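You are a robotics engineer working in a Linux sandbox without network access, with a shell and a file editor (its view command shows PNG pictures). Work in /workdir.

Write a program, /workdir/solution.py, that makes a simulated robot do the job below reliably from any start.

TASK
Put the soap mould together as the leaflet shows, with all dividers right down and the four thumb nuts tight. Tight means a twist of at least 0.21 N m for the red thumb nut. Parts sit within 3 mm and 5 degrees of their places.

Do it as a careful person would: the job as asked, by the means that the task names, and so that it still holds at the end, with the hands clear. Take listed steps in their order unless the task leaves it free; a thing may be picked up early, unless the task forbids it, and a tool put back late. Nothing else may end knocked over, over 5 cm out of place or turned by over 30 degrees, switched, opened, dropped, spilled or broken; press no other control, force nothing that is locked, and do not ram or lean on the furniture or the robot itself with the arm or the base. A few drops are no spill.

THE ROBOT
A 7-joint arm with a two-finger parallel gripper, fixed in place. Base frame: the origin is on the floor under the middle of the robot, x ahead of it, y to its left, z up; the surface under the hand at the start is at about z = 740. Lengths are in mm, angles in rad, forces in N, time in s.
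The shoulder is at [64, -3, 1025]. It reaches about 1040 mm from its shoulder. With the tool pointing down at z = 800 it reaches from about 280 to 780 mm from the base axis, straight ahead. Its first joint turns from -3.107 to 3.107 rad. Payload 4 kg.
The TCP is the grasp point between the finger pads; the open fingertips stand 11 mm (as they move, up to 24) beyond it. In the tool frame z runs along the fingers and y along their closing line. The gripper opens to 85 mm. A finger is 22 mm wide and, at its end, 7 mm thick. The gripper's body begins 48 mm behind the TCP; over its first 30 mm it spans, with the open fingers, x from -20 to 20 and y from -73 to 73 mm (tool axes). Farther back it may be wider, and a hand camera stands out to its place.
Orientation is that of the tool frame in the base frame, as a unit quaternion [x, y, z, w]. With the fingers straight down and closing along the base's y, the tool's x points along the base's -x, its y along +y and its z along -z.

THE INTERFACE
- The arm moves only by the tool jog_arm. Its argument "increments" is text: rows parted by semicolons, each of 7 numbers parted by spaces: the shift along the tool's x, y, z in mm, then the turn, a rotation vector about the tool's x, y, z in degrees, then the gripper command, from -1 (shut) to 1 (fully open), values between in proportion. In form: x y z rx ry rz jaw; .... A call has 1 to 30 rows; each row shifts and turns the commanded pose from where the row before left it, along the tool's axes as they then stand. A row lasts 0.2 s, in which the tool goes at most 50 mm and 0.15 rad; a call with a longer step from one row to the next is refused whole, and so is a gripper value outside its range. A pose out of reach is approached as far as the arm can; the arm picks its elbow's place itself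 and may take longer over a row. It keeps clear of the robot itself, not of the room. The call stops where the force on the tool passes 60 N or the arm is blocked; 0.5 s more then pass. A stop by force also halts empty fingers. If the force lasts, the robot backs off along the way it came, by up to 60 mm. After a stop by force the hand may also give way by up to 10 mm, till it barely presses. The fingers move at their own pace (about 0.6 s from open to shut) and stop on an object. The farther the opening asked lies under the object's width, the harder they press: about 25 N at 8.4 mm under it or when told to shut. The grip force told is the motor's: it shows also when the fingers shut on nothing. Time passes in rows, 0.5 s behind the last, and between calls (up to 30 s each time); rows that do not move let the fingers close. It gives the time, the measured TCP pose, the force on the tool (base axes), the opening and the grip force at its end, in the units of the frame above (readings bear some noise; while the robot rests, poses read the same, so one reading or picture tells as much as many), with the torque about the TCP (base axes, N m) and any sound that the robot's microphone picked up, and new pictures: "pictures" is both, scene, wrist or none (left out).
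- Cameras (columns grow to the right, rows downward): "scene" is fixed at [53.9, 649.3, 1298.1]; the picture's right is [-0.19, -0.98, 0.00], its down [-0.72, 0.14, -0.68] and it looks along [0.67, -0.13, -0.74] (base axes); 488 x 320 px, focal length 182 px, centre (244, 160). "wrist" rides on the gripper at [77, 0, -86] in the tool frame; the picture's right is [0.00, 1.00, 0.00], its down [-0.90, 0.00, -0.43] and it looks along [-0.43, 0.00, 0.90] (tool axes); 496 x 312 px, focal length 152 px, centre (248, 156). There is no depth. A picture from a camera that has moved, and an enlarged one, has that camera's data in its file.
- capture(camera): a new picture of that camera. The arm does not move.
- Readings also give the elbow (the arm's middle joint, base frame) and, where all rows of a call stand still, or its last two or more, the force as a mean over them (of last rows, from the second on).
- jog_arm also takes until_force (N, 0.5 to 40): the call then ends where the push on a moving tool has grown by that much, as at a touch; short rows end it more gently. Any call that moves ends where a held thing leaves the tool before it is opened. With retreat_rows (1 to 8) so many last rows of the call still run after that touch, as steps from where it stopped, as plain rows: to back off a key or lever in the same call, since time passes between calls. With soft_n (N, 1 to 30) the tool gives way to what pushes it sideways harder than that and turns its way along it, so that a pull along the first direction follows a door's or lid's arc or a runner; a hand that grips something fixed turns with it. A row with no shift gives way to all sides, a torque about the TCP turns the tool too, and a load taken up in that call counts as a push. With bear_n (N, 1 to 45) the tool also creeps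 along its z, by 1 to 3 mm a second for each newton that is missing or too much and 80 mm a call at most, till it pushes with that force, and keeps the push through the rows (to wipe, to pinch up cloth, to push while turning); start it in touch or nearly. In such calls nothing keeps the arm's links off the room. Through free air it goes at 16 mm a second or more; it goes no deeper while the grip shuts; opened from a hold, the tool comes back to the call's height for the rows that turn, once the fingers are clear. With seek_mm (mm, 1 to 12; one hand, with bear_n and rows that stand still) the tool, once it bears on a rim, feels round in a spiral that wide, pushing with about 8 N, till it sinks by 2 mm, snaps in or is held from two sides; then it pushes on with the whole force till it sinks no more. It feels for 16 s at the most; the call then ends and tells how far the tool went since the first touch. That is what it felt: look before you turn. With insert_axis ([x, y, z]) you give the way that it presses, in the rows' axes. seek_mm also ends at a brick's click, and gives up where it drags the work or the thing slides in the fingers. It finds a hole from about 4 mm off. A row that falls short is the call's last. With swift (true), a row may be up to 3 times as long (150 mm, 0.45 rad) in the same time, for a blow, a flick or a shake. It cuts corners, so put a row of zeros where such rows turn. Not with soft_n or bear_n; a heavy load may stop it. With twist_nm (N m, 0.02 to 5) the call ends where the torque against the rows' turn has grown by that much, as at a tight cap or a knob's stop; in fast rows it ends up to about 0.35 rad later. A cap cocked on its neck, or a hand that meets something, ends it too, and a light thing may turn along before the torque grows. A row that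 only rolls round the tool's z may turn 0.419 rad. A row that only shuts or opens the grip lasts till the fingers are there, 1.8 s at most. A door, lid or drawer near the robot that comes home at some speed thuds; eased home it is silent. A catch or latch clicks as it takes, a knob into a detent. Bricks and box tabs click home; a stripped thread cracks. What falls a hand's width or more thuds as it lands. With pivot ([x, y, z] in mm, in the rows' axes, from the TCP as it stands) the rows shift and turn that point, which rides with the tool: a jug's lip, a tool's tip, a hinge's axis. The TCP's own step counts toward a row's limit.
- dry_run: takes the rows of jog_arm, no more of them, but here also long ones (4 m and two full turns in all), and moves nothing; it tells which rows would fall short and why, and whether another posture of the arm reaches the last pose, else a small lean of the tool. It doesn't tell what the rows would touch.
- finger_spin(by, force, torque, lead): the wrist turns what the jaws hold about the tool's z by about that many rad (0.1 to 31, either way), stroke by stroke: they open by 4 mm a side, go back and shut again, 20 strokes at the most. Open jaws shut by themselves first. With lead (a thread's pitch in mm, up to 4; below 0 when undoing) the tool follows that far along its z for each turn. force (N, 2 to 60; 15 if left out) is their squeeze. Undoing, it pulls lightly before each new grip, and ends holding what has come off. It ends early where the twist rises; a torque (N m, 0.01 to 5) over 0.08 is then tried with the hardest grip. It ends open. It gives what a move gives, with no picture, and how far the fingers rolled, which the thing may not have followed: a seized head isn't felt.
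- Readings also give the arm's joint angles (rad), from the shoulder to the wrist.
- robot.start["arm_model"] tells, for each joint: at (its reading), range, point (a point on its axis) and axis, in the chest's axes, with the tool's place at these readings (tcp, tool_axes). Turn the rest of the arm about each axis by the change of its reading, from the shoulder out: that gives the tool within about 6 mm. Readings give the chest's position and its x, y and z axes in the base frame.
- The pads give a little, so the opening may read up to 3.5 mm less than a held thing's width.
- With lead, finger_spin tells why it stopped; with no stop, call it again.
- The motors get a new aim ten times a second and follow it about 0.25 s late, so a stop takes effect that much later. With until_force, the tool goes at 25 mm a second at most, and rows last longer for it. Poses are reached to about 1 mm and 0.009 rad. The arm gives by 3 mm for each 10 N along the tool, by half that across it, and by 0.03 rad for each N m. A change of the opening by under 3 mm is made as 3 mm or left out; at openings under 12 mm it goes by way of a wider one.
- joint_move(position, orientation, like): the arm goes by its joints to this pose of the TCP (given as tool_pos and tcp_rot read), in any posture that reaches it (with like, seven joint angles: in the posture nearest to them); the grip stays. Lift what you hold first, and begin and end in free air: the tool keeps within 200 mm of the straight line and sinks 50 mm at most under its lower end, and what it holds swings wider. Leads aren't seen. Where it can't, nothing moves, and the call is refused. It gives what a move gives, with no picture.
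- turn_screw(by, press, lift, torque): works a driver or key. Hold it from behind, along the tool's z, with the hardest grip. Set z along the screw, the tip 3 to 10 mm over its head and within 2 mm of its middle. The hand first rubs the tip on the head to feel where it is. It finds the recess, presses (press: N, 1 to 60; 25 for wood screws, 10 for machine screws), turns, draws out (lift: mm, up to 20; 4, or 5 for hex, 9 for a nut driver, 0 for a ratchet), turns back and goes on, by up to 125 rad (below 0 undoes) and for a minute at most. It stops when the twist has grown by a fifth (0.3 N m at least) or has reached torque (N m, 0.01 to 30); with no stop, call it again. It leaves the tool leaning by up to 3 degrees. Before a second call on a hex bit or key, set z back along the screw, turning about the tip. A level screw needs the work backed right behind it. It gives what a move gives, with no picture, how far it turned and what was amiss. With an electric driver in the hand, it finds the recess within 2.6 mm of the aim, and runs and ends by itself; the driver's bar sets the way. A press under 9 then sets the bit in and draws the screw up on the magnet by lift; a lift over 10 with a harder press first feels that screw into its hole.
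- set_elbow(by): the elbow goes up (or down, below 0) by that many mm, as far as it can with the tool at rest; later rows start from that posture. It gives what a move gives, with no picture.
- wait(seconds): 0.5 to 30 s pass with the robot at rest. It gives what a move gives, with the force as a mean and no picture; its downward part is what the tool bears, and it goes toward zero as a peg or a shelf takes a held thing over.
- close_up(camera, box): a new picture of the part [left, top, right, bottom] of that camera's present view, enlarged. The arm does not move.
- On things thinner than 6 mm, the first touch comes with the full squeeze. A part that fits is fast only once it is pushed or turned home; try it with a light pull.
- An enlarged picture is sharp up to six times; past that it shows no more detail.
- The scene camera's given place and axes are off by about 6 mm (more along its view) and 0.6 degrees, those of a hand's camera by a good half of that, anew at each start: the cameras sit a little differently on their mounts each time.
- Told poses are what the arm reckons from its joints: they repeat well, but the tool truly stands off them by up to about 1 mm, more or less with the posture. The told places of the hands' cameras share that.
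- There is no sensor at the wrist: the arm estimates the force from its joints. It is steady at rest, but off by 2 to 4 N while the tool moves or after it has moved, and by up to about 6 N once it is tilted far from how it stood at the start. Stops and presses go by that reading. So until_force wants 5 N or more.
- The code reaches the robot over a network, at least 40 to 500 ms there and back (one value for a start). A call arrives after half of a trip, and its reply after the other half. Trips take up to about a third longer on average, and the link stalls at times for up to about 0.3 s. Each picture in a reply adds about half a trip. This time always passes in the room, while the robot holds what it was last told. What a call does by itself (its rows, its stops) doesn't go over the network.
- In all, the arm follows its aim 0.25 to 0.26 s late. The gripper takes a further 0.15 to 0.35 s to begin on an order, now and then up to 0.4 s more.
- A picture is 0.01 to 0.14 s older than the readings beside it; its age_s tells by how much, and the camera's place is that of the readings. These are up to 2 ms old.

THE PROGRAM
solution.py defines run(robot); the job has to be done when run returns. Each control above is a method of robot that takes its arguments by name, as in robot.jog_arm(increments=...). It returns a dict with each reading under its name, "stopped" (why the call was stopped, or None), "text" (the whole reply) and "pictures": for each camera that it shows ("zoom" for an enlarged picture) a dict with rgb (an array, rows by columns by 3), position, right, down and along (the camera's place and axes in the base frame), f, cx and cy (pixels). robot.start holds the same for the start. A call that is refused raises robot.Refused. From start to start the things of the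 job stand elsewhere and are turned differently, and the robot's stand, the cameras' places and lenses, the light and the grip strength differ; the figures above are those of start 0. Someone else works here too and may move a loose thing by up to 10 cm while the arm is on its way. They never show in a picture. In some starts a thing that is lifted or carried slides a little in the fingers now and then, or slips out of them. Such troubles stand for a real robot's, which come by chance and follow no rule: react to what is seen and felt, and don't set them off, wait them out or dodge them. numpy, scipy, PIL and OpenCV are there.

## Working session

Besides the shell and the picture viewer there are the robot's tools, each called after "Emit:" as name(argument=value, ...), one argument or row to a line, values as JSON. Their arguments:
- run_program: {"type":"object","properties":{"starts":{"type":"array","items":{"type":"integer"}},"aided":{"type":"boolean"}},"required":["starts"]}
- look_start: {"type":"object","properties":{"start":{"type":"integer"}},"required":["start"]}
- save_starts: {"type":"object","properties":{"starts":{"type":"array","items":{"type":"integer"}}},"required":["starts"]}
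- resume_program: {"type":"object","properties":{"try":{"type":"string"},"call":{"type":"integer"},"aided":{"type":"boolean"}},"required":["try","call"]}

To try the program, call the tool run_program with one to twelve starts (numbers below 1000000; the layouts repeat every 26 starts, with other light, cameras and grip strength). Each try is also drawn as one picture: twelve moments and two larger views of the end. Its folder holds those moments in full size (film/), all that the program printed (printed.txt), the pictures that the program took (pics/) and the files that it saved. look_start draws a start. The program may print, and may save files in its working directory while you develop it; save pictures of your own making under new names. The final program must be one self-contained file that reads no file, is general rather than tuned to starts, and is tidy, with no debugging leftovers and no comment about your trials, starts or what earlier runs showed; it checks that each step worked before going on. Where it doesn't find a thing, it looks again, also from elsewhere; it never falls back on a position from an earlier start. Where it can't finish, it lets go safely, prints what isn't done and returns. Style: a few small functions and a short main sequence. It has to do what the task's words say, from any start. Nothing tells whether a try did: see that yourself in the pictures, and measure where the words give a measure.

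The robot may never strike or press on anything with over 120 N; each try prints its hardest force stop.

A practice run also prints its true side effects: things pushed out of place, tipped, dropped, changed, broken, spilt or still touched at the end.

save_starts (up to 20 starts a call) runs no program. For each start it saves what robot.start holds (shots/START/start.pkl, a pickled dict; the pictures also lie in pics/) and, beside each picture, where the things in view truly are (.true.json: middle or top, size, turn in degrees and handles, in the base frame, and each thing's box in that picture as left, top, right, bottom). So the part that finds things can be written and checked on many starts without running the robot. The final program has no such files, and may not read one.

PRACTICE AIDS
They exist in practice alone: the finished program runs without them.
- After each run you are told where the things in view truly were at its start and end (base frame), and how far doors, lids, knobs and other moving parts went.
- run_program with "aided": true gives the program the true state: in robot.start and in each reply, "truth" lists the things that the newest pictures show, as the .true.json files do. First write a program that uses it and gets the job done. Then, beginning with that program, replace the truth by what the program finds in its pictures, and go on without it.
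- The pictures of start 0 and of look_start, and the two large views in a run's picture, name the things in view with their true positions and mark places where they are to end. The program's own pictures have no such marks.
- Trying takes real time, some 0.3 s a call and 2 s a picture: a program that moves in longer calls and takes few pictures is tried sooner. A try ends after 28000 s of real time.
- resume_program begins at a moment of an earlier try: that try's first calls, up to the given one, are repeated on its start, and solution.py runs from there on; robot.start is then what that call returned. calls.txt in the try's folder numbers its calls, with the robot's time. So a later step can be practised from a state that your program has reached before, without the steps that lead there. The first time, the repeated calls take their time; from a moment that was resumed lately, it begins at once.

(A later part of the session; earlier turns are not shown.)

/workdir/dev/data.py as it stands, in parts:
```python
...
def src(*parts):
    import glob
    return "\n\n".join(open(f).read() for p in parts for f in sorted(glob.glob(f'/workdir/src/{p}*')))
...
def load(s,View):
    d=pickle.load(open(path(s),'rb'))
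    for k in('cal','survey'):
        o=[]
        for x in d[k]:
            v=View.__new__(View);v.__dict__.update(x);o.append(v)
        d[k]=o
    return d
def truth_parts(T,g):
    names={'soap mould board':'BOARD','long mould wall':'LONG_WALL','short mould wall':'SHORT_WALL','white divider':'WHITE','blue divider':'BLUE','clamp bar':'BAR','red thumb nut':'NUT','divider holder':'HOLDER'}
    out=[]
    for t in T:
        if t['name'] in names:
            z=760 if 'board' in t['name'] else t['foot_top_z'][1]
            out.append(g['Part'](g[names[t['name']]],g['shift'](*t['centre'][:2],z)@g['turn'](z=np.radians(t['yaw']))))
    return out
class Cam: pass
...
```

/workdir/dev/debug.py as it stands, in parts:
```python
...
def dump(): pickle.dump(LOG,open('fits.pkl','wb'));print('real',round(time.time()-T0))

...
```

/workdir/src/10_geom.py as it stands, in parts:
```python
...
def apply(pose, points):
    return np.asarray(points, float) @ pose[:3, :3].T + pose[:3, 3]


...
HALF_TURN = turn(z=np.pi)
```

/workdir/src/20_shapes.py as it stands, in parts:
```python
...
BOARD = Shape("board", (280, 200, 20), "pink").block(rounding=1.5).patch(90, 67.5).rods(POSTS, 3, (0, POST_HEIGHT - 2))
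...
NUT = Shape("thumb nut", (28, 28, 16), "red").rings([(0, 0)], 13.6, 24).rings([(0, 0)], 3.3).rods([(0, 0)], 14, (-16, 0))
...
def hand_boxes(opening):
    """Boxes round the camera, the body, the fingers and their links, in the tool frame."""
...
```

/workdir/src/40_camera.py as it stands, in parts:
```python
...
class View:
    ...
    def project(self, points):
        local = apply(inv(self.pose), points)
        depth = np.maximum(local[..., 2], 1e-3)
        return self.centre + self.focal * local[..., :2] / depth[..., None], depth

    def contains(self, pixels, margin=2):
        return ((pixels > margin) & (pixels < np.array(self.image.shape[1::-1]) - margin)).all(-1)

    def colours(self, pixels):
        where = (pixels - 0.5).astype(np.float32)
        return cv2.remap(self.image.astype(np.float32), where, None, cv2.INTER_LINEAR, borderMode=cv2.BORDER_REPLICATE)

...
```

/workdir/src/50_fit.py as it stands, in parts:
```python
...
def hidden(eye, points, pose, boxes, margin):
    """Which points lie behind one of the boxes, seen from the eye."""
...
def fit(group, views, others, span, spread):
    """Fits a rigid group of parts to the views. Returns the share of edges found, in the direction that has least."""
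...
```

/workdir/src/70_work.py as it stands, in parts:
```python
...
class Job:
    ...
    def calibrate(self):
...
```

```bash
cd /workdir; for d in runs/017*; do echo == $d; ls -l --time-style=full-iso $d/state0.pkl $d/fits.pkl | awk '{print $7}' | cut -c1-8 | tr '\n' ' '; grep "placed\|TEXT\|SLIP\|STOP\|Trouble\|^real\|True left" $d/printed.txt | cut -c1-200; done
```

```text
== runs/017_start0
02:37:17 02:37:04 [80] placed [-0.47  0.68  0.05 -0.11  0.01  0.02]
[97]   TEXT jog_arm time_s: 99.3 | tool_pos: [336.9, 468.2, 905.8] | tcp_rot: [0.549, 0.836, 0.016, 0.001] | force: [-0.2, 0.2, 0.6] | ft_torque: [0.1, -0.04, -0.03] | grip_width: 0.0 | gripper_force:
real 62
    raise Trouble("the arm was stopped: " + self.reply["stopped"])
<run_path>.Trouble: the arm was stopped: stopped in row 9: the held thing left the tool; the commanded pose is now the measured one
== runs/017_start1
02:41:17 02:37:12 [94] placed [ 0.9   0.03  0.03 -0.01  0.14  0.32]
[150] placed [-0.72  0.65  0.11 -0.01 -0.16  0.  ]
[199] placed [-0.63 -0.2   0.1  -0.04 -0.04 -0.03]
[246] placed [0.32 0.52 0.26 0.04 0.03 0.05]
[307] placed [ 0.02  1.1  -0.07  0.26 -0.07 -0.29]
[367] placed [ 0.6   1.38 -0.24 -0.2  -0.06 -0.35]
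[391]   SLIP? [ 0.54 -0.37 21.64] [142.0, 4.0, 48.0] [828.0, 876.0]
real 302
    raise Trouble(f"the {shape.name} is not in the hand as it was")
<run_path>.Trouble: the blue divider is not in the hand as it was
== runs/017_start2
02:44:28 02:37:18 [89] placed [-0.57 -0.35 -0.03  0.1  -0.06 -0.23]
[147] placed [-0.14 -0.22  0.03  0.01  0.07  0.18]
[196] placed [-1.01  0.07 -0.03 -0.04 -0.05 -0.21]
[243] placed [ 0.43  0.69  0.14 -0.2  -0.01  0.09]
[312] placed [-0.41  1.87  0.06 -0.05 -0.07 -0.01]
[371] placed [-0.34  2.59 -0.22  0.01 -0.04 -0.11]
[418]   feel {'force': 12, 'step': 4} True left [ -0.1   -0.07 -19.2 ] F [ 1.7 -0.9  2.4] T [0.05, 0.4, 0.02] w 4.1
[420]   feel {'force': 10, 'step': 1.5} True left [  0.3   -0.47 -25.7 ] F [2.  0.5 2.3] T [-0.21, 0.46, 0.05] w 4.1
[429] placed [-0.66  0.49 23.78  0.09  0.03  0.01]
[477]   feel {'force': 12, 'step': 4} True left [ -0.18  -0.2  -18.38] F [1.6 1.9 1.6] T [-0.25, 0.19, 0.34] w 4.1
[490] placed [ 0.44  0.26 -0.05  0.04  0.05  0.18]
[538] placed [ 0.33  0.17  0.13  0.14 -0.1  -0.14]
[574]   feel {'force': 10, 'step': 1.5} True left [ 0.7   0.02 -7.64] F [ 2.2 -1.6  1.1] T [0.33, 0.21, 0.09] w 36.0
[583] placed [-2.65  0.26  4.73  0.12  0.36  0.25]
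real 486
== runs/017_start4
02:43:07 02:37:04 [71] placed [-0.77  0.09 -0.02 -0.17 -0.03  0.31]
[122] placed [ 0.65  0.52  0.11 -0.01 -0.11  0.06]
[167] placed [-0.86  1.21  0.3  -0.02  0.05  0.15]
[210] placed [ 0.42 -0.67  0.31  0.   -0.12  0.08]
[269] placed [ 1.47  2.23 -0.53  0.23 -0.03 -0.18]
[330] placed [ 1.04  1.61 -0.17  0.08 -0.13 -0.17]
[379] placed [-0.75  0.52  0.17  0.1   0.05  0.08]
[430] placed [-1.26  0.97  0.   -0.13  0.03  0.17]
[478] placed [-0.61  0.06 -0.45 -0.02  0.04  0.12]
[490]   feel {'force': 8, 'step': 4} True left [ 0.42  0.12 -8.76] F [ 0.6 -0.6  1.8] T [-0.02, 0.2, 0.21] w 46.4
real 412
    raise Trouble(f"the fingers met something at the {part.shape.name}")
<run_path>.Trouble: the fingers met something at the clamp bar
== runs/017_start5
02:43:44 02:37:14 [78] placed [-0.51  0.75 -0.16 -0.04 -0.06  0.01]
[129] placed [ 0.57  0.67  0.42 -0.15  0.01 -0.03]
[174] placed [-1.34  0.32  0.2  -0.   -0.11  0.13]
[218] placed [ 0.55 -0.32  0.11 -0.06  0.09 -0.16]
[274] placed [ 1.01  1.25  0.34  0.16  0.02 -0.07]
[328] placed [ 1.73  2.03 -0.28 -0.    0.14 -0.2 ]
[373] placed [-0.27  0.93  0.29  0.1  -0.1  -0.  ]
[422] placed [-0.82  0.91  0.04  0.05 -0.17  0.2 ]
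[464] placed [ 1.16 -0.05  0.71 -0.06  0.2  -0.11]
[512] placed [ 0.46 -0.06 -0.19 -0.04 -0.15  0.14]
real 442
== runs/017_start7
02:42:10 02:37:13 [89] placed [ 0.44 -0.46 -0.09  0.16 -0.01  0.13]
[146] placed [-0.77  0.38  0.08  0.11 -0.    0.1 ]
[192] placed [-1.29 -0.57  0.34 -0.   -0.02 -0.18]
[236] placed [ 1.54  0.37  0.11  0.11 -0.03  0.07]
[261]   SLIP? [ 2.8  -0.24  6.06] [186.0, 4.0, 48.0] [843.0, 892.0]
[263]   SLIP? [ 0.68 -0.32  6.1 ] [186.0, 4.0, 48.0] [806.0, 855.0]
[274]   feel {'force': 10, 'step': 1.5} True left [-0.5  -0.32 -9.03] F [-0.9  0.2  1.6] T [0.03, 0.2, -0.01] w 4.0
[285] placed [ 1.19 -2.7   5.28 -0.2   0.04 -0.02]
[339] placed [ 1.04  2.64 -0.22  0.06  0.19  0.  ]
[387] placed [ 1.37 -0.12 -0.12 -0.01  0.07 -0.04]
real 357
    raise Trouble(f"the {shape.name} is not in the hand as it was")
<run_path>.Trouble: the blue divider is not in the hand as it was
```

```bash
cd /workdir && python - <<'E'
import cv2,numpy as np
a=[cv2.imread(f'runs/017_start{s}/film.png')[600:] for s in (0,1,4)]
cv2.imwrite('v1.png',np.vstack(a))
E
ls runs/017_start0/film; tail -8 runs/017_start0/calls.txt; grep -n "PART 4" -A14 runs/017_start7/printed.txt | cut -c1-130
```

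```text
00_0s.png
01_8s.png
02_23s.png
03_34s.png
04_40s.png
05_46s.png
06_62s.png
07_69s.png
08_77s.png
09_86s.png
10_99s.png
11_99s.png
54 89.1 s jog_arm
55 90.5 s jog_arm
56 93.5 s jog_arm
57 94.7 s jog_arm
58 94.8 s close_up
59 94.9 s close_up
60 96.8 s jog_arm
61 99.3 s jog_arm
87:[236] PART 4 white divider cost 5.0 [ 20.06   0.    -1.81  -0.22 -12.11   0.02]
88-[244]   fit 54 white divider q0.90 [-0.39 -0.35  0.    0.    0.   -0.41] n 2
89-[246]   grip 14.0 13.9 0.1 F [-0.2 -0.9 -0.2]
90-[252]   feel {'force': 8, 'step': 4} False left [-0.42  0.25 -0.1 ] F [-0.1  0.8  1.6] T [-0.21, 0.17, -0.09] w 13.9
91-[254]   grip 0 4.0 28.7 F [0.  0.7 1.8]
92-[254]   TRUEHOLD [ 0.14 -0.58 -0.65] [186.0, 4.0, 48.0] [748.0, 796.0]
93-[254]   fit 55 white divider q0.88 [ 0.09  0.07  0.11  0.    0.03 -0.13] n 2
94-[261]   SLIP? [ 2.8  -0.24  6.06] [186.0, 4.0, 48.0] [843.0, 892.0]
95-[261]   fit 56 white divider q0.45 [ 1.49 -0.06 -0.02  0.   -0.    0.02] n 2
96-[261]   fit 57 board q0.86 [-0.07 -0.3  -0.09  0.   -0.    0.04] n 2
97-[263]   SLIP? [ 0.68 -0.32  6.1 ] [186.0, 4.0, 48.0] [806.0, 855.0]
98-[263]   fit 60 white divider q0.54 [ 0.01 -0.04 -0.03  0.01  0.01  0.02] n 4
99-[263]   fit 61 board q0.85 [-0.1  -0.07  0.08 -0.   -0.   -0.02] n 4
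100-[269]   feel {'force': 6, 'step': 1} False left [-0.    0.18  0.67] F [ 0.4 -0.4  1.2] T [0.12, 0.38, 0.0] w 4.0
101-[272]   feel {'force': 12, 'step': 4} False left [-0.6  -0.32 -2.63] F [-0.9  0.2  4.5] T [-0.15, -0.1, 0.0] w 4.0
```

View /workdir/v1.png

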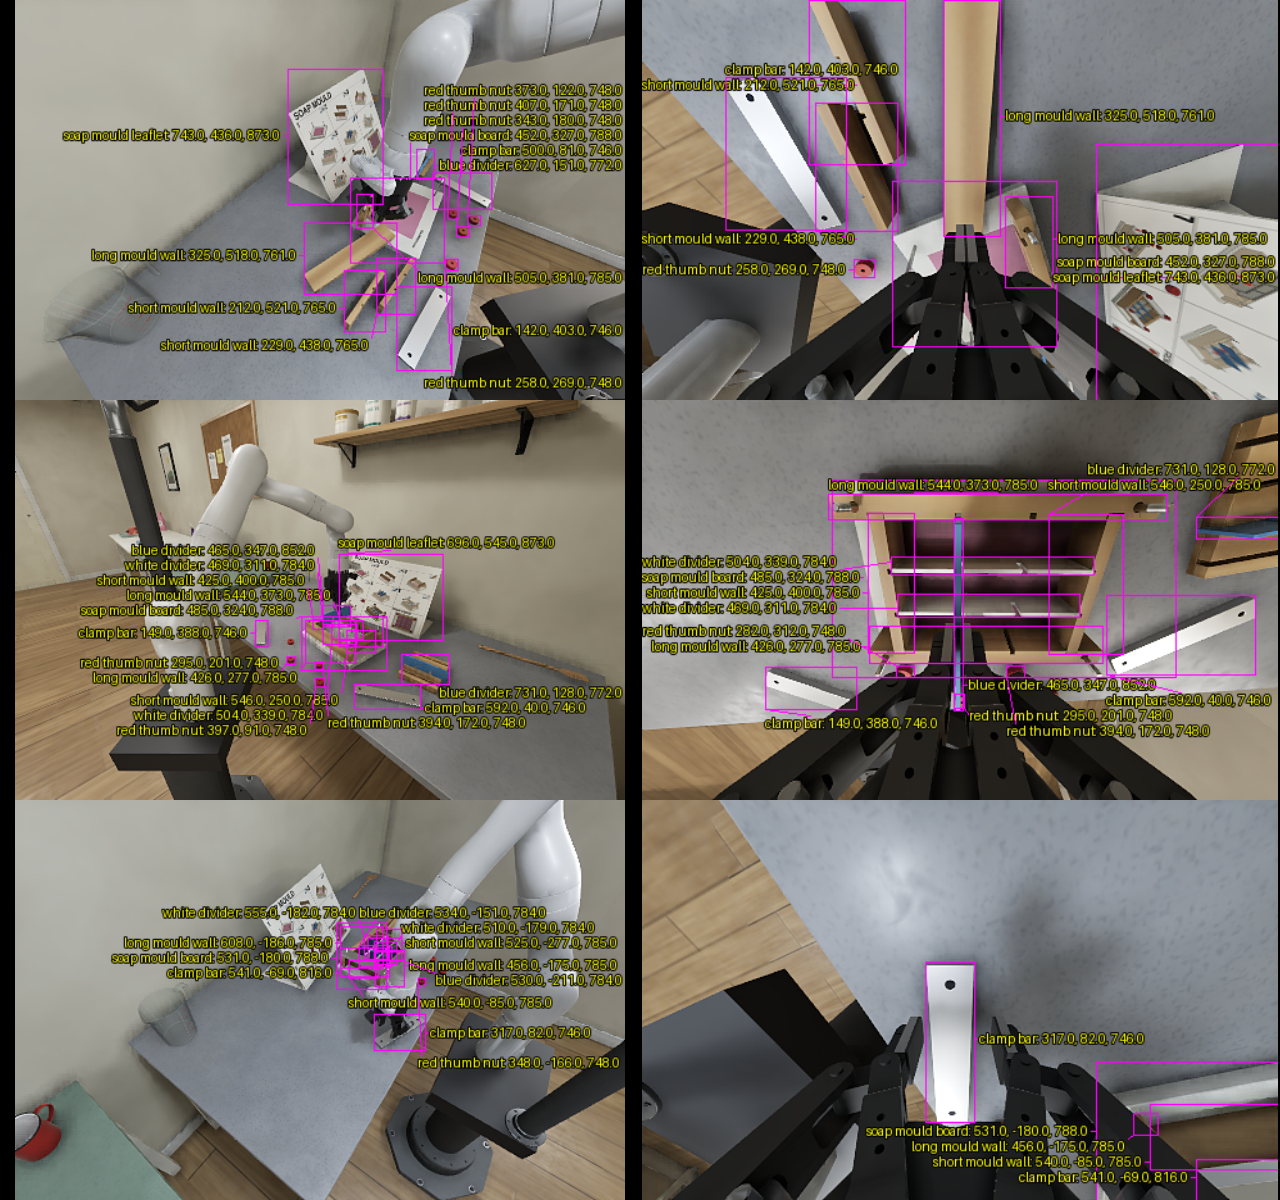

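```bash
cd /workdir && cat > dev/t7.py <<'E'
from data import *
exec(src('10','20','30','40','50'))
print(cv2.__version__,hasattr(cv2,'createLineSegmentDetector'))
C={}
for s in range(26):
    d=load(s,View);P=truth_parts(d['truth'].values(),globals())
    cam=Cam();cam.mount=cam.told_mount=d['mount']
    b=[p for p in P if p.shape is BOARD][0]
    calibrate(cam,b,d['cal'])
    for v in d['survey']: v.pose=v.tool@cam.mount
    calibrate(cam,b,d['cal']+d['survey'])
    for p in P:
        if p is not b:
            if 'wall' in p.shape.name: p.pose=p.pose@HALF_TURN
            fit([p],d['survey'],P,[2,2,0,0,0,0 if p.shape is NUT else 1],[2,2,.5,0,0,0 if p.shape is NUT else 1])
    pickle.dump(dict(mount=cam.mount,parts=[(p.shape.name,p.pose) for p in P]),open(f'/workdir/dev/fitted{s}.pkl','wb'))
    for v in d['survey']:
        for p in P:
            for name,q in ([('pink',[[0,0,0]]),('rim',[[0,85,0]]),('table',[[0,-125,-20]])] if p is b else [(p.shape.name,[[8,0,0]])]):
                w=apply(p.pose,q);px=v.project(w)[0]
                if v.contains(px)[0] and not hidden(v.pose[:3,3],w,v.tool,hand_boxes(85)[2:],[2,2,2])[0]:
                    c=np.log(v.colours(px[None])[0,0]+20);C.setdefault(name,[]).append([c[0]-c[1],c[2]-c[1],np.exp(c[1])-20])
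for k,v in C.items():
    v=np.array(v);print(k.ljust(14),len(v),*[np.percentile(v[:,i],[1,10,50,90,99]) for i in range(3)])
E
cd dev && python t7.py
```

```text
4.12.0 True
rim            113 [-0.04 -0.03  0.01  0.04  0.11] [-0.09 -0.06 -0.03  0.    0.03] [157.75 168.06 191.1  215.83 231.05]
blue divider   164 [-0.44 -0.41 -0.35 -0.28 -0.2 ] [0.13 0.19 0.23 0.27 0.3 ] [ 90.46 102.3  124.65 142.63 162.74]
clamp bar      171 [-0.05 -0.03  0.01  0.05  0.11] [-0.13 -0.07 -0.01  0.02  0.06] [106.42 134.04 183.5  249.14 254.22]
holder         89 [-0.36 -0.06  0.15  0.2   0.25] [-0.38 -0.32 -0.27  0.06  0.25] [ 31.95  48.01  68.56 101.81 197.51]
pink           111 [0.26 0.28 0.32 0.37 0.42] [0.05 0.11 0.14 0.18 0.2 ] [ 90.26 103.05 118.91 136.19 146.05]
table          102 [-0.06 -0.05 -0.01  0.03  0.1 ] [-0.07 -0.02  0.01  0.04  0.08] [ 55.14  91.85 121.43 151.75 187.69]
short wall     185 [0.08 0.11 0.16 0.21 0.23] [-0.35 -0.31 -0.26 -0.19 -0.16] [106.91 125.17 150.   172.84 186.95]
thumb nut      317 [0.34 0.49 0.77 0.9  0.97] [-0.18 -0.13 -0.07 -0.    0.05] [ 35.72  45.56  65.92 101.31 137.6 ]
long wall      124 [0.08 0.11 0.15 0.21 0.26] [-0.38 -0.33 -0.27 -0.21 -0.15] [105.33 120.28 149.93 171.92 185.09]
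white divider  134 [-0.05 -0.03  0.01  0.04  0.11] [-0.13 -0.07 -0.03 -0.01  0.02] [154.31 168.11 198.58 218.43 235.26]
```

```bash
cd /workdir; ls; ls src dev; wc -l src/*.py dev/*.py; cat src/10_geom.py src/20_shapes.py
```

```text
__pycache__
dev
lay.png
layouts.py
pics
runs
scene_all.png
shots
solution.py
src
start0
v1.png
v2.png
wrist_all.png
dev:
aided.py
base0.py
collect.py
data.py
debug.py
fit0.py
fitted0.pkl
fitted1.pkl
fitted10.pkl
fitted11.pkl
fitted12.pkl
fitted13.pkl
fitted14.pkl
fitted15.pkl
fitted16.pkl
fitted17.pkl
fitted18.pkl
fitted19.pkl
fitted2.pkl
fitted20.pkl
fitted21.pkl
fitted22.pkl
fitted23.pkl
fitted24.pkl
fitted25.pkl
fitted3.pkl
fitted4.pkl
fitted5.pkl
fitted6.pkl
fitted7.pkl
fitted8.pkl
fitted9.pkl
mk.sh
reach0.py
reach1.py
rectify0.py
showfit.py
t1.py
t2.py
t3.py
t4.py
t5.py
t6.py
t7.py

src:
10_geom.py
20_shapes.py
30_arm.py
40_camera.py
50_fit.py
70_work.py
   68 src/10_geom.py
  100 src/20_shapes.py
  135 src/30_arm.py
   71 src/40_camera.py
  149 src/50_fit.py
  233 src/70_work.py
   15 dev/aided.py
   40 dev/base0.py
   31 dev/collect.py
   39 dev/data.py
   56 dev/debug.py
   51 dev/fit0.py
   31 dev/reach0.py
   16 dev/reach1.py
   21 dev/rectify0.py
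   17 dev/showfit.py
   12 dev/t1.py
    9 dev/t2.py
    8 dev/t3.py
   25 dev/t4.py
   12 dev/t5.py
    7 dev/t6.py
   24 dev/t7.py
 1170 total
"""Assembles the soap mould: long walls, short walls, white and blue dividers, clamp bars, thumb nuts.

Poses are 4 x 4 matrices in the base frame (mm). A part's frame lies in the middle of its top face,
x along its length and z up; a wall's grooves are on its +y side.
"""
import itertools
from functools import cached_property

import cv2
import numpy as np
from scipy.ndimage import gaussian_filter1d
from scipy.spatial.transform import Rotation

DEG = np.pi / 180


class Trouble(Exception):
    """A step did not work out."""


# ---------------------------------------------------------------- poses

def shift(x=0.0, y=0.0, z=0.0):
    pose = np.eye(4)
    pose[:3, 3] = x, y, z
    return pose


def turn(x=0.0, y=0.0, z=0.0):
    pose = np.eye(4)
    pose[:3, :3] = Rotation.from_rotvec([x, y, z]).as_matrix()
    return pose


def twist(six):
    return shift(*six[:3]) @ turn(*six[3:])


def gap(a, b):
    """Shift and rotation vector that lead from pose a to pose b, in a's axes."""
    step = inv(a) @ b
    return np.r_[step[:3, 3], Rotation.from_matrix(step[:3, :3]).as_rotvec()]


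def blend(a, b, share):
    return a @ twist(gap(a, b) * share)


def apply(pose, points):
    return np.asarray(points, float) @ pose[:3, :3].T + pose[:3, 3]


def heading(pose):
    return np.arctan2(pose[1, 0], pose[0, 0])


def wrap(angle):
    return (angle + np.pi) % (2 * np.pi) - np.pi


def raised(pose, height):
    return shift(z=height) @ pose


inv, norm = np.linalg.inv, np.linalg.norm
DOWN = turn(x=np.pi)
HALF_TURN = turn(z=np.pi)

# ---------------------------------------------------------------- the parts

def box(x, y, z):
    """The lower and the upper corner of a box, from its range along each axis."""
    return np.sort(np.array([x, y, z], float).T, axis=0)


def within(points, boxes):
    points, boxes = np.asarray(points)[..., None, :], np.reshape(boxes, (-1, 2, 3))
    return ((points > boxes[:, 0]) & (points < boxes[:, 1])).all(-1).any(-1)


class Shape:
    """A solid made of boxes, and points on its edges: place, direction, the two faces' normals, and rounding."""

    def __init__(self, name, size, colour):
        self.name, self.size, self.colour = name, np.array(size, float), colour
        self.bounds = box((-size[0] / 2, size[0] / 2), (-size[1] / 2, size[1] / 2), (-size[2], 0))
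        self.boxes, self.edges, self.rounding = np.zeros((0, 2, 3)), np.zeros((0, 5, 3)), 0.0

    def line(self, start, end, faces=((0, 0, 1), (0, 0, 1)), rounding=0.0):
        start, end = np.array(start, float), np.array(end, float)
        length = norm(end - start)
        count = int(2 * np.sqrt(length / 4)) + 1
        for share in (np.arange(count) + 0.5) / count:
            place = start + (end - start) * (1.2 + share * (length - 2.4)) / length
            self.edges = np.r_[self.edges, [[place, (end - start) / length, *faces, [rounding] * 3]]]

    def block(self, cuts=(), rounding=0.0):
        self.rounding = rounding
        corners = np.clip(np.vstack([self.bounds, *cuts]), *self.bounds)
        marks = [np.unique(column) for column in corners.T]
        for cell in itertools.product(*[zip(column, column[1:]) for column in marks]):
            if not within(box(*cell).mean(0), cuts):
                self.boxes = np.r_[self.boxes, [box(*cell)]]
        for cell, axis, signs in itertools.product(self.boxes, range(3), itertools.product((-1, 1), repeat=2)):
            along, *faces = np.roll(np.eye(3), -axis, 0) * np.c_[[1, *signs]]
            half = (cell[1] - cell[0]) / 2
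            middle = cell.mean(0) + sum(faces) * half
            if not within(middle + 0.1 * np.array([faces[0] - faces[1], faces[1] - faces[0]]), self.boxes).any():
                self.line(middle - along * half, middle + along * half, faces, rounding)
        return self

    def rings(self, centres, radius, count=12):
        for (x, y), angle in itertools.product(centres, np.arange(count) * 2 * np.pi / count):
            out, up = np.array([np.cos(angle), np.sin(angle), 0]), [0, 0, 1]
            self.edges = np.r_[self.edges, [[[x, y, 0] + out * radius, np.cross(up, out), up, up, [0] * 3]]]
        return self

    def rods(self, centres, radius, heights):
        for x, y in centres:
            for side in (-1, 1):
                self.line((x, y, heights[0]), (x, y, heights[1]), np.zeros((2, 3)), side * radius)
            stout = 0.7 * radius
            self.boxes = np.r_[self.boxes, [box((x - stout, x + stout), (y - stout, y + stout), heights)]]
        return self

    def patch(self, x, y):
        corners = [(x, y, 0), (-x, y, 0), (-x, -y, 0), (x, -y, 0)]
        for start, end in zip(corners, corners[1:] + corners[:1]):
            self.line(start, end)
        return self


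def slots(places, width, y=(-99, 99), z=(-99, 99)):
    return [box((x - width / 2, x + width / 2), y, z) for x in places]


POSTS = [(x, y) for x in (-112, 112) for y in (-76.5, 76.5)]
POST_HEIGHT = 76
BOARD = Shape("board", (280, 200, 20), "pink").block(rounding=1.5).patch(90, 67.5).rods(POSTS, 3, (0, POST_HEIGHT - 2))
LONG_WALL = Shape("long wall", (260, 18, 50), "wood").block(
    slots((-96, 96), 13.2, y=(4, 9)) + slots((-30, 30), 5.2, y=(4, 9)), 0.5).rings([(-112, 0), (112, 0)], 3.8)
SHORT_WALL = Shape("short wall", (142, 12, 50), "wood").block(slots((-22.5, 22.5), 5.2, y=(2, 6)), 0.5)
WHITE = Shape("white divider", (186, 4, 48), "white").block(slots((-30, 30), 5.2, z=(-24, 0)), 0.3)
BLUE = Shape("blue divider", (142, 4, 48), "blue").block(slots((-22.5, 22.5), 5.2, z=(-48, -24)), 0.3)
BAR = Shape("clamp bar", (184, 36, 12), "metal").block(rounding=0.5).rings([(-76.5, 0), (76.5, 0)], 4)
NUT = Shape("thumb nut", (28, 28, 16), "red").rings([(0, 0)], 13.6, 24).rings([(0, 0)], 3.3).rods([(0, 0)], 14, (-16, 0))
HOLDER = Shape("holder", (120, 150, 22), "wood").block()


def hand_boxes(opening):
    """Boxes round the camera, the body, the fingers and their links, in the tool frame."""
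    tip, pad = fingertip(opening), opening / 2
    boxes = [box((20, 100), (-35, 35), (-115, -70)), box((-45, 45), (-60, 60), (-300, -78)),
             box((-20, 20), (-73, 73), (-78, -56))]
    for side in (-1, 1):
        boxes += [box((-11, 11), (side * pad, side * (pad + 8)), (tip - 15, tip)),
                  box((-11, 11), (side * pad, side * (pad + 14)), (tip - 38, tip - 15)),
                  box((-20, 20), (side * (pad + 1.5), side * (pad + 32)), (-56, tip - 37))]
    return np.array(boxes)


def fingertip(opening):
    return 24.5 - 13.4 * ((opening - 12) / 73) ** 2


class Part:
    def __init__(self, shape, pose):
        self.shape, self.pose = shape, pose
```

```bash
cd /workdir; cat src/30_arm.py src/40_camera.py src/50_fit.py
```

```text
# ---------------------------------------------------------------- the arm

class Arm:
    """Moves the tool to absolute poses and keeps track of the pose that the robot is aiming at."""

    def __init__(self, robot):
        self.robot = robot
        self.read(robot.start)
        self.aim, self.samples, self.jaw = self.pose, 1, 85.0
        model = robot.start["arm_model"]
        joints = np.array(model["point"]) + robot.start["chest position"]
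        self.shoulder = np.r_[joints[0, :2], joints[1, 2]]
        self.hand_length = norm(joints[5] - robot.start["chest position"] - model["tcp"])
        upper, fore = norm(joints[3] - joints[1]), norm(joints[5] - joints[3])
        folded = np.sqrt(upper ** 2 + fore ** 2 + 2 * upper * fore * np.cos(model["range"][3][1]))
        self.span = folded + 8, upper + fore - 3

    def read(self, reply):
        self.reply = reply
        self.pose = shift(*reply["tool_pos"]) @ turn(*Rotation.from_quat(reply["tcp_rot"]).as_rotvec())
        self.width = reply["grip_width"]
        self.force = np.array(reply["force"])

    def resync(self):
        self.aim, self.samples = self.pose, 1

    def excess(self, pose):
        """How far the wrist would lie beyond (+) or inside (-) its reach at this tool pose."""
        distance = norm(apply(pose, [0, 0, -self.hand_length]) - self.shoulder)
        return distance - np.clip(distance, *self.span)

    def bearing(self, point):
        return np.arctan2(point[1] - self.shoulder[1], point[0] - self.shoulder[0])

    def in_reach(self, pose, pivot=None):
        """The pose, leant about the pivot as little as brings it into reach."""
        pivot = pose[:3, 3] if pivot is None else pivot
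        about = shift(*pivot) @ turn(z=self.bearing(pivot))
        side = np.sign(self.excess(pose))
        for _ in range(200):
            if self.excess(pose) * side <= 0:
                break
            pose = about @ turn(y=-side * 0.25 * DEG) @ inv(about) @ pose
        return pose

    def follow(self, poses, step=40.0, free=True, **options):
        """Goes through the poses in straight lines. Returns whether a force ended the move."""
        path = [self.aim]
        for pose in poses:
            start, six = path[-1], gap(path[-1], pose)
            count = int(max(norm(six[:3]) / step, norm(six[3:]) / 0.13)) + 1
            path += [blend(start, pose, (i + 1) / count) for i in range(count)]
        path += [path[-1]] * 2
        for first in range(0, len(path) - 1, 30):
            leg = path[first:first + 31]
            rows = [np.r_[gap(a, b) / [1, 1, 1, DEG, DEG, DEG], self.jaw / 42.5 - 1] for a, b in zip(leg, leg[1:])]
            text = ";".join(" ".join(f"{value:.4f}" for value in row) for row in rows)
            self.read(self.robot.jog_arm(increments=text, **options))
            if self.reply["stopped"]:
                self.stopped_on(leg)
                return True
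            self.aim = leg[-1]
        if "bear_n" in options or "soft_n" in options:
            self.resync()
        elif free:
            self.samples = min(self.samples + 1, 8)
            missed = norm(gap(self.aim, self.pose)[:3]) > 2.5
            self.aim = blend(self.aim, self.pose, 1 if missed else 1 / self.samples)
        return False

    def stopped_on(self, leg):
        """After a touch the robot aims at the place on its path that it has got to."""
        if "as much as was asked" not in self.reply["stopped"]:
            return self.resync()
        fine = [blend(a, b, share) for a, b in zip(leg, leg[1:]) for share in np.linspace(0, 1, 21)]
        self.aim = min(fine, key=lambda pose: norm(gap(pose, self.pose) * [1, 1, 1, 50, 50, 50]))

    def go(self, *poses, **options):
        """A move through free air."""
        if self.follow(poses, **options):
            raise Trouble("the arm was stopped: " + self.reply["stopped"])

    def feel(self, *poses, force=7.0, step=3.0):
        """A slow move that ends at a touch. Returns whether it touched."""
        return self.follow(poses, step, free=False, until_force=force)

    def grip(self, opening):
        self.jaw = float(np.clip(opening, 0, 85))
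        self.read(self.robot.jog_arm(increments=f"0 0 0 0 0 0 {self.jaw / 42.5 - 1:.4f}"))

    def straighten(self):
        """Takes the plain elbow-up posture, with the empty hand high above the table."""
        bearing, facing = self.bearing(self.pose[:3, 3]), np.clip(self.reply["joint angles"][6], -2.2, 2.2)
        for radius, height in ((380, 1090), (330, 1150), (450, 1120)):
            home = self.cartesian([radius, bearing, height, facing, 0, 0, 0])
            try:
                self.read(self.robot.joint_move(position=home[:3, 3].tolist(),
                                                orientation=Rotation.from_matrix(home[:3, :3]).as_quat().tolist(),
                                                like=[float(bearing), 0.2, 0, 1.5, 0, 1.4, float(facing)]))
                break
            except self.robot.Refused:
                self.read(self.robot.set_elbow(by=150))
        self.resync()

    def polar(self, pose):
        """Radius, bearing, height, heading against the bearing, and lean of a tool pose."""
        bearing = self.bearing(pose[:3, 3])
        axis = np.cross([0, 0, -1], pose[:3, 2])
        lean = axis * np.arctan2(norm(axis), -pose[2, 2]) / max(norm(axis), 1e-9)
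        facing = wrap(heading(turn(*-lean) @ pose) - bearing)
        radius = norm(pose[:2, 3] - self.shoulder[:2])
        return np.r_[radius, bearing, pose[2, 3], facing, apply(turn(z=-bearing), lean)]

    def cartesian(self, polar):
        radius, bearing, height, facing = polar[:4]
        place = shift(*self.shoulder[:2]) @ turn(z=bearing) @ shift(radius, 0, height)
        return place @ turn(*polar[4:]) @ turn(z=facing) @ DOWN

    def route(self, goal, height, radius=np.inf):
        """Poses that rise to the height, swing round the shoulder within the radius and come down at the goal."""
        start, end = self.polar(self.aim), self.polar(goal)
        roll = self.reply["joint angles"][6]
        start[3] = roll + wrap(start[3] - roll)
        corners = [start, start.copy(), start.copy(), end.copy(), end.copy(), end]
        for corner in corners[1:5]:
            corner[2] = max(corner[2], height)
        for corner in corners[2:4]:
            corner[0] = min(corner[0], radius)
        poses = []
        for a, b in zip(corners, corners[1:]):
            count = int(np.ceil(norm((b - a) * [1, max(a[0], b[0]), 1, 280, 280, 280, 280]) / 35))
            poses += [self.in_reach(self.cartesian(a + (b - a) * (i + 1) / count)) for i in range(count)]
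        return poses or [goal]


# ---------------------------------------------------------------- pictures

def camera_pose(picture):
    pose = shift(*picture["position"])
    axes = np.column_stack([picture["right"], picture["down"], picture["along"]])
    pose[:3, :3] = Rotation.from_matrix(axes).as_matrix()
    return pose


def edge_field(image, clear):
    """For each pixel a vector at twice its gradient's angle, whose length nears 1 for gradients well above clear."""
    image = cv2.GaussianBlur(image, (0, 0), 0.6)
    x, y = cv2.Sobel(image, -1, 1, 0) / 8, cv2.Sobel(image, -1, 0, 1) / 8
    field = np.dstack([(x * x - y * y).sum(2), (2 * x * y).sum(2)])
    return field / (norm(field, axis=2, keepdims=True) + np.float32(clear ** 2))


class View:
    """One picture, with the poses of the camera and of the hand that it was taken with."""

    def __init__(self, picture, tool=None, mount=None, opening=0.0):
        self.image = np.asarray(picture["rgb"])
        self.focal, self.centre = picture["f"], np.array([picture["cx"], picture["cy"]])
        self.tool, self.opening = tool, opening
        self.pose = camera_pose(picture) if tool is None else tool @ mount

    def project(self, points):
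        local = apply(inv(self.pose), points)
        depth = np.maximum(local[..., 2], 1e-3)
        return self.centre + self.focal * local[..., :2] / depth[..., None], depth

    def contains(self, pixels, margin=2):
        return ((pixels > margin) & (pixels < np.array(self.image.shape[1::-1]) - margin)).all(-1)

    def colours(self, pixels):
        where = (pixels - 0.5).astype(np.float32)
        return cv2.remap(self.image.astype(np.float32), where, None, cv2.INTER_LINEAR, borderMode=cv2.BORDER_REPLICATE)

    @cached_property
    def edges(self):
        return edge_field(np.log(self.image.astype(np.float32) + 20), 0.03)


class Camera:
    """The wrist camera. Its mount starts as told and is corrected by calibration."""

    def __init__(self, arm):
        self.arm, self.picture = arm, arm.robot.start["pictures"]["wrist"]
        self.told_mount = self.mount = inv(arm.pose) @ camera_pose(self.picture)

    def tile(self, box):
        picture = self.arm.robot.close_up(camera="wrist", box=[int(edge) for edge in box])["pictures"]["zoom"]
        return View(picture, camera_pose(picture) @ inv(self.told_mount), self.mount, self.arm.width)

    def shoot(self, points, zoom):
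        """Enlarged pictures that together cover those of the points that are in the camera's field."""
        whole = View(self.picture, self.arm.pose, self.mount)
        pixels = whole.project(points)[0]
        pixels = pixels[whole.contains(pixels)]
        if not len(pixels):
            return []
        full = np.array(whole.image.shape[1::-1])
        size = np.round(full / zoom)
        low, high = np.maximum(pixels.min(0) - 6, 0), np.minimum(pixels.max(0) + 6, full)
        counts = np.ceil((high - low) / size).astype(int)
        first = np.clip((low + high - counts * size) / 2, 0, np.maximum(full - counts * size, 0))
        corners = [np.minimum(np.round(first + size * cell), full - size) for cell in np.ndindex(*counts)]
        return [self.tile(np.r_[corner, corner + size]) for corner in corners
                if ((pixels > corner) & (pixels < corner + size)).all(1).sum() >= 3]

# ---------------------------------------------------------------- fitting a part's edges to pictures

def unit(vectors):
    return vectors / np.maximum(norm(vectors, axis=-1, keepdims=True), 1e-9)


def hidden(eye, points, pose, boxes, margin):
    """Which points lie behind one of the boxes, seen from the eye."""
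    eye, points = (eye - pose[:3, 3]) @ pose[:3, :3], (points - pose[:3, 3]) @ pose[:3, :3]
    walls = (boxes + np.outer([-1, 1], margin) - eye).T
    times = walls[..., None] / (points - eye + 1e-9).T[:, None, None]
    enter, leave = times.min(1).max(0), times.max(1).min(0)
    return ((enter < leave) & (enter < 1) & (leave > 0)).any(0)


def levers(frame, points, slopes):
    """Turns rates of change with a point's place into rates of change with a twist of the frame."""
    slopes = slopes @ frame[:3, :3]
    return np.concatenate([slopes, np.cross(apply(inv(frame), points)[:, None], slopes)], -1)


class Sight:
    """The edge points of a part that one view can show."""

    def __init__(self, view, part, others):
        shape, eye = part.shape, view.pose[:3, 3]
        inside = view.contains(view.project(apply(part.pose, shape.edges[:, 0]))[0], 4)
        place, along, first, second, rounding = shape.edges[inside].transpose(1, 0, 2)
        ray = unit(apply(inv(part.pose), eye) - place)
        side, corner = unit(np.cross(along, ray)), first + second
        facing = np.array([(ray * first).sum(1), (ray * second).sum(1)])
        outward = np.where((side * corner).sum(1, keepdims=True) < 0, -side, side)
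        seen = place + rounding * (np.where((facing > 0).all(0)[:, None], unit(corner), outward) - corner)
        points = apply(part.pose, seen)
        pixels, depth = view.project(points)
        axes = view.pose[:3, :3].T
        slopes = (view.focal * axes[:2] - (pixels - view.centre)[..., None] * axes[2]) / depth[:, None, None]
        directions = along @ part.pose[:3, :3].T
        forward = unit(np.einsum("nij,nj->ni", slopes, directions))
        across = forward[:, ::-1] * [1, -1]
        beyond = view.project(apply(part.pose, seen - np.array([second, first]) * shape.size))[0]
        widths = abs(((beyond - pixels) * across).sum(2)) * (facing > 0) * (first != second).any(1)
        keep = (facing.max(0) >= 0) & ~((widths > 0.3) & (widths < 3.5)).any(0)
        keep &= (norm(np.cross(along, ray), axis=1) > 0.25) & (depth > 30)
        screens = [(part.pose, shape.boxes, [-0.05 - 0.6 * shape.rounding] * 3)]
        screens += [(other.pose, other.shape.boxes, [0.5, 0.5, -0.5]) for other in others
                    if other is not part and norm(other.pose[:3, 3] - part.pose[:3, 3]) < 260]
        if view.tool is not None:
            screens.append((view.tool, hand_boxes(view.opening)[2:], [1, -0.5, 1]))
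        for screen in screens:
            if keep.any():
                keep[keep] = ~hidden(eye, points[keep], *screen)
        self.view, self.points, self.directions, self.pixels = view, points[keep], directions[keep], pixels[keep]
        self.slopes, self.along, self.across = slopes[keep], forward[keep], across[keep]
        self.scale = view.focal / np.median(depth[keep]) if keep.any() else 0

    def rates(self, frame):
        return np.einsum("ni,nij->nj", self.across, levers(frame, self.points, self.slopes))

    def support(self, frame, twists, blur):
        """How well the picture's edges agree with the part's after each of the twists."""
        field = cv2.GaussianBlur(self.view.edges, (0, 0), max(0.5, blur * self.scale))
        moved = self.pixels[:, None] - 0.5 + np.einsum("nij,mj->nmi", levers(frame, self.points, self.slopes), twists)
        found = cv2.remap(field, moved.astype(np.float32), None, cv2.INTER_LINEAR)
        x, y = self.across.T[..., None]
        return np.maximum(found[..., 0] * (x * x - y * y) + found[..., 1] * 2 * x * y, 0).sum(0)

    def misses(self, reach):
        """Pixels from each edge point to the nearest clear edge in the picture; nan where there is none."""
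        offsets = np.arange(-reach - 3, reach + 3.1, 0.5)
        line = self.pixels[:, None] + self.across[:, None] * offsets[:, None]
        strip = np.array(np.split(self.view.colours(np.vstack([line + self.along[:, None] * step
                                                               for step in (-1.5, 0, 1.5)])), 3))
        strip /= strip.mean((0, 2), keepdims=True) + 20
        slope = norm(gaussian_filter1d(strip.mean(0), 1.6, axis=1, order=1), axis=2) * 2
        skew = gaussian_filter1d(norm(strip[2] - strip[0], axis=2), 1.6, axis=1) / 3
        before, here, after = slope[:, :-2], slope[:, 1:-1], slope[:, 2:]
        peaks = (here > before) & (here >= after) & (here > 0.012) & (here > 1.3 * skew[:, 1:-1])
        places = offsets[1:-1] + 0.25 * (after - before) / np.maximum(2 * here - before - after, 1e-9)
        merit = np.where(peaks & (abs(places) < reach), np.minimum(here, 0.08) / (1 + (2 * places / reach) ** 2), 0)
        return np.where(merit.any(1), places[np.arange(len(places)), merit.argmax(1)], np.nan)


def sights(views, group, others):
    every = [Sight(view, part, others) for view in views for part in group]
    return [sight for sight in every if len(sight.points) > 2]


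def move(group, step):
    """Twists the group's first part and takes the rest along."""
    change = group[0].pose @ twist(step) @ inv(group[0].pose)
    for part in group:
        part.pose = change @ part.pose


def robust_step(rates, misses, spread, offset):
    """The step that best explains the misses, outliers aside, for unknowns with this prior spread about -offset."""
    rates, misses = rates[np.isfinite(misses)] * spread, misses[np.isfinite(misses)]
    step = np.zeros(len(spread))
    for scale in (2, 1, 0.7, 0.5, 0.5):
        weighted = rates.T / (1 + ((misses - rates @ step) / scale) ** 2)
        step = np.linalg.solve(weighted @ rates + np.eye(len(spread)),
                               weighted @ misses - offset / np.maximum(spread, 1e-9))
    return step * spread


def search(group, views, others, span):
    """Moves the group to the best pose on ever finer grids, within the span of each of its six freedoms."""
    size = np.r_[1, 1, 1, [group[0].shape.size[0] / 3] * 3]
    while (span * size).max() > 1:
        step = max((span * size).max() / 7, 0.3)
        twists = np.array(list(itertools.product(*[np.arange(-count, count + 1) for count in
                                                   np.round(span * size / step)]))) * step / size
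        scores = sum(sight.support(group[0].pose, twists, step / 2) for sight in sights(views, group, others))
        if np.any(scores):
            move(group, twists[np.argmax(scores)])
        span = np.minimum(span, 1.2 * step / size)


def fit(group, views, others, span, spread):
    """Fits a rigid group of parts to the views. Returns the share of edges found, in the direction that has least."""
    span, spread = np.array([span, spread]) * [1, 1, 1, DEG, DEG, DEG]
    search(group, views, others, span)
    start = group[0].pose
    for reach in (3, 2, 1.5):
        seen, frame = sights(views, group, others), group[0].pose
        if not seen:
            return 0.0
        rates = np.vstack([sight.rates(frame) for sight in seen])
        misses = np.concatenate([sight.misses(reach) for sight in seen])
        step = robust_step(rates, misses, spread, gap(start, frame))
        move(group, step)
    good = abs(misses - rates @ step) < 1
    lengthwise = abs(np.vstack([sight.directions for sight in seen]) @ frame[:3, 0]) > 0.7
    return min(good[kind].sum() / (kind.sum() + 2) for kind in (lengthwise, ~lengthwise))


def calibrate(camera, board, views):
    """Corrects the camera's mount, together with the board's pose, from views of the board from all sides."""
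    spread = np.r_[4, 4, 4, [0.5 * DEG] * 3, 20, 20, 20, 0, 0, 5 * DEG]
    for reach in (12, 8, 5, 3, 2, 2):
        seen = sights(views, [board], [])
        rates = np.vstack([np.c_[-sight.rates(sight.view.pose), sight.rates(board.pose)] for sight in seen])
        misses = np.concatenate([sight.misses(reach) for sight in seen])
        step = robust_step(rates, misses, spread, np.r_[gap(camera.told_mount, camera.mount), np.zeros(6)])
        camera.mount, board.pose = camera.mount @ twist(step[:6]), board.pose @ twist(step[6:])
        for view in views:
            view.pose = view.tool @ camera.mount
    return np.mean(abs(misses - rates @ step) < 1)
```

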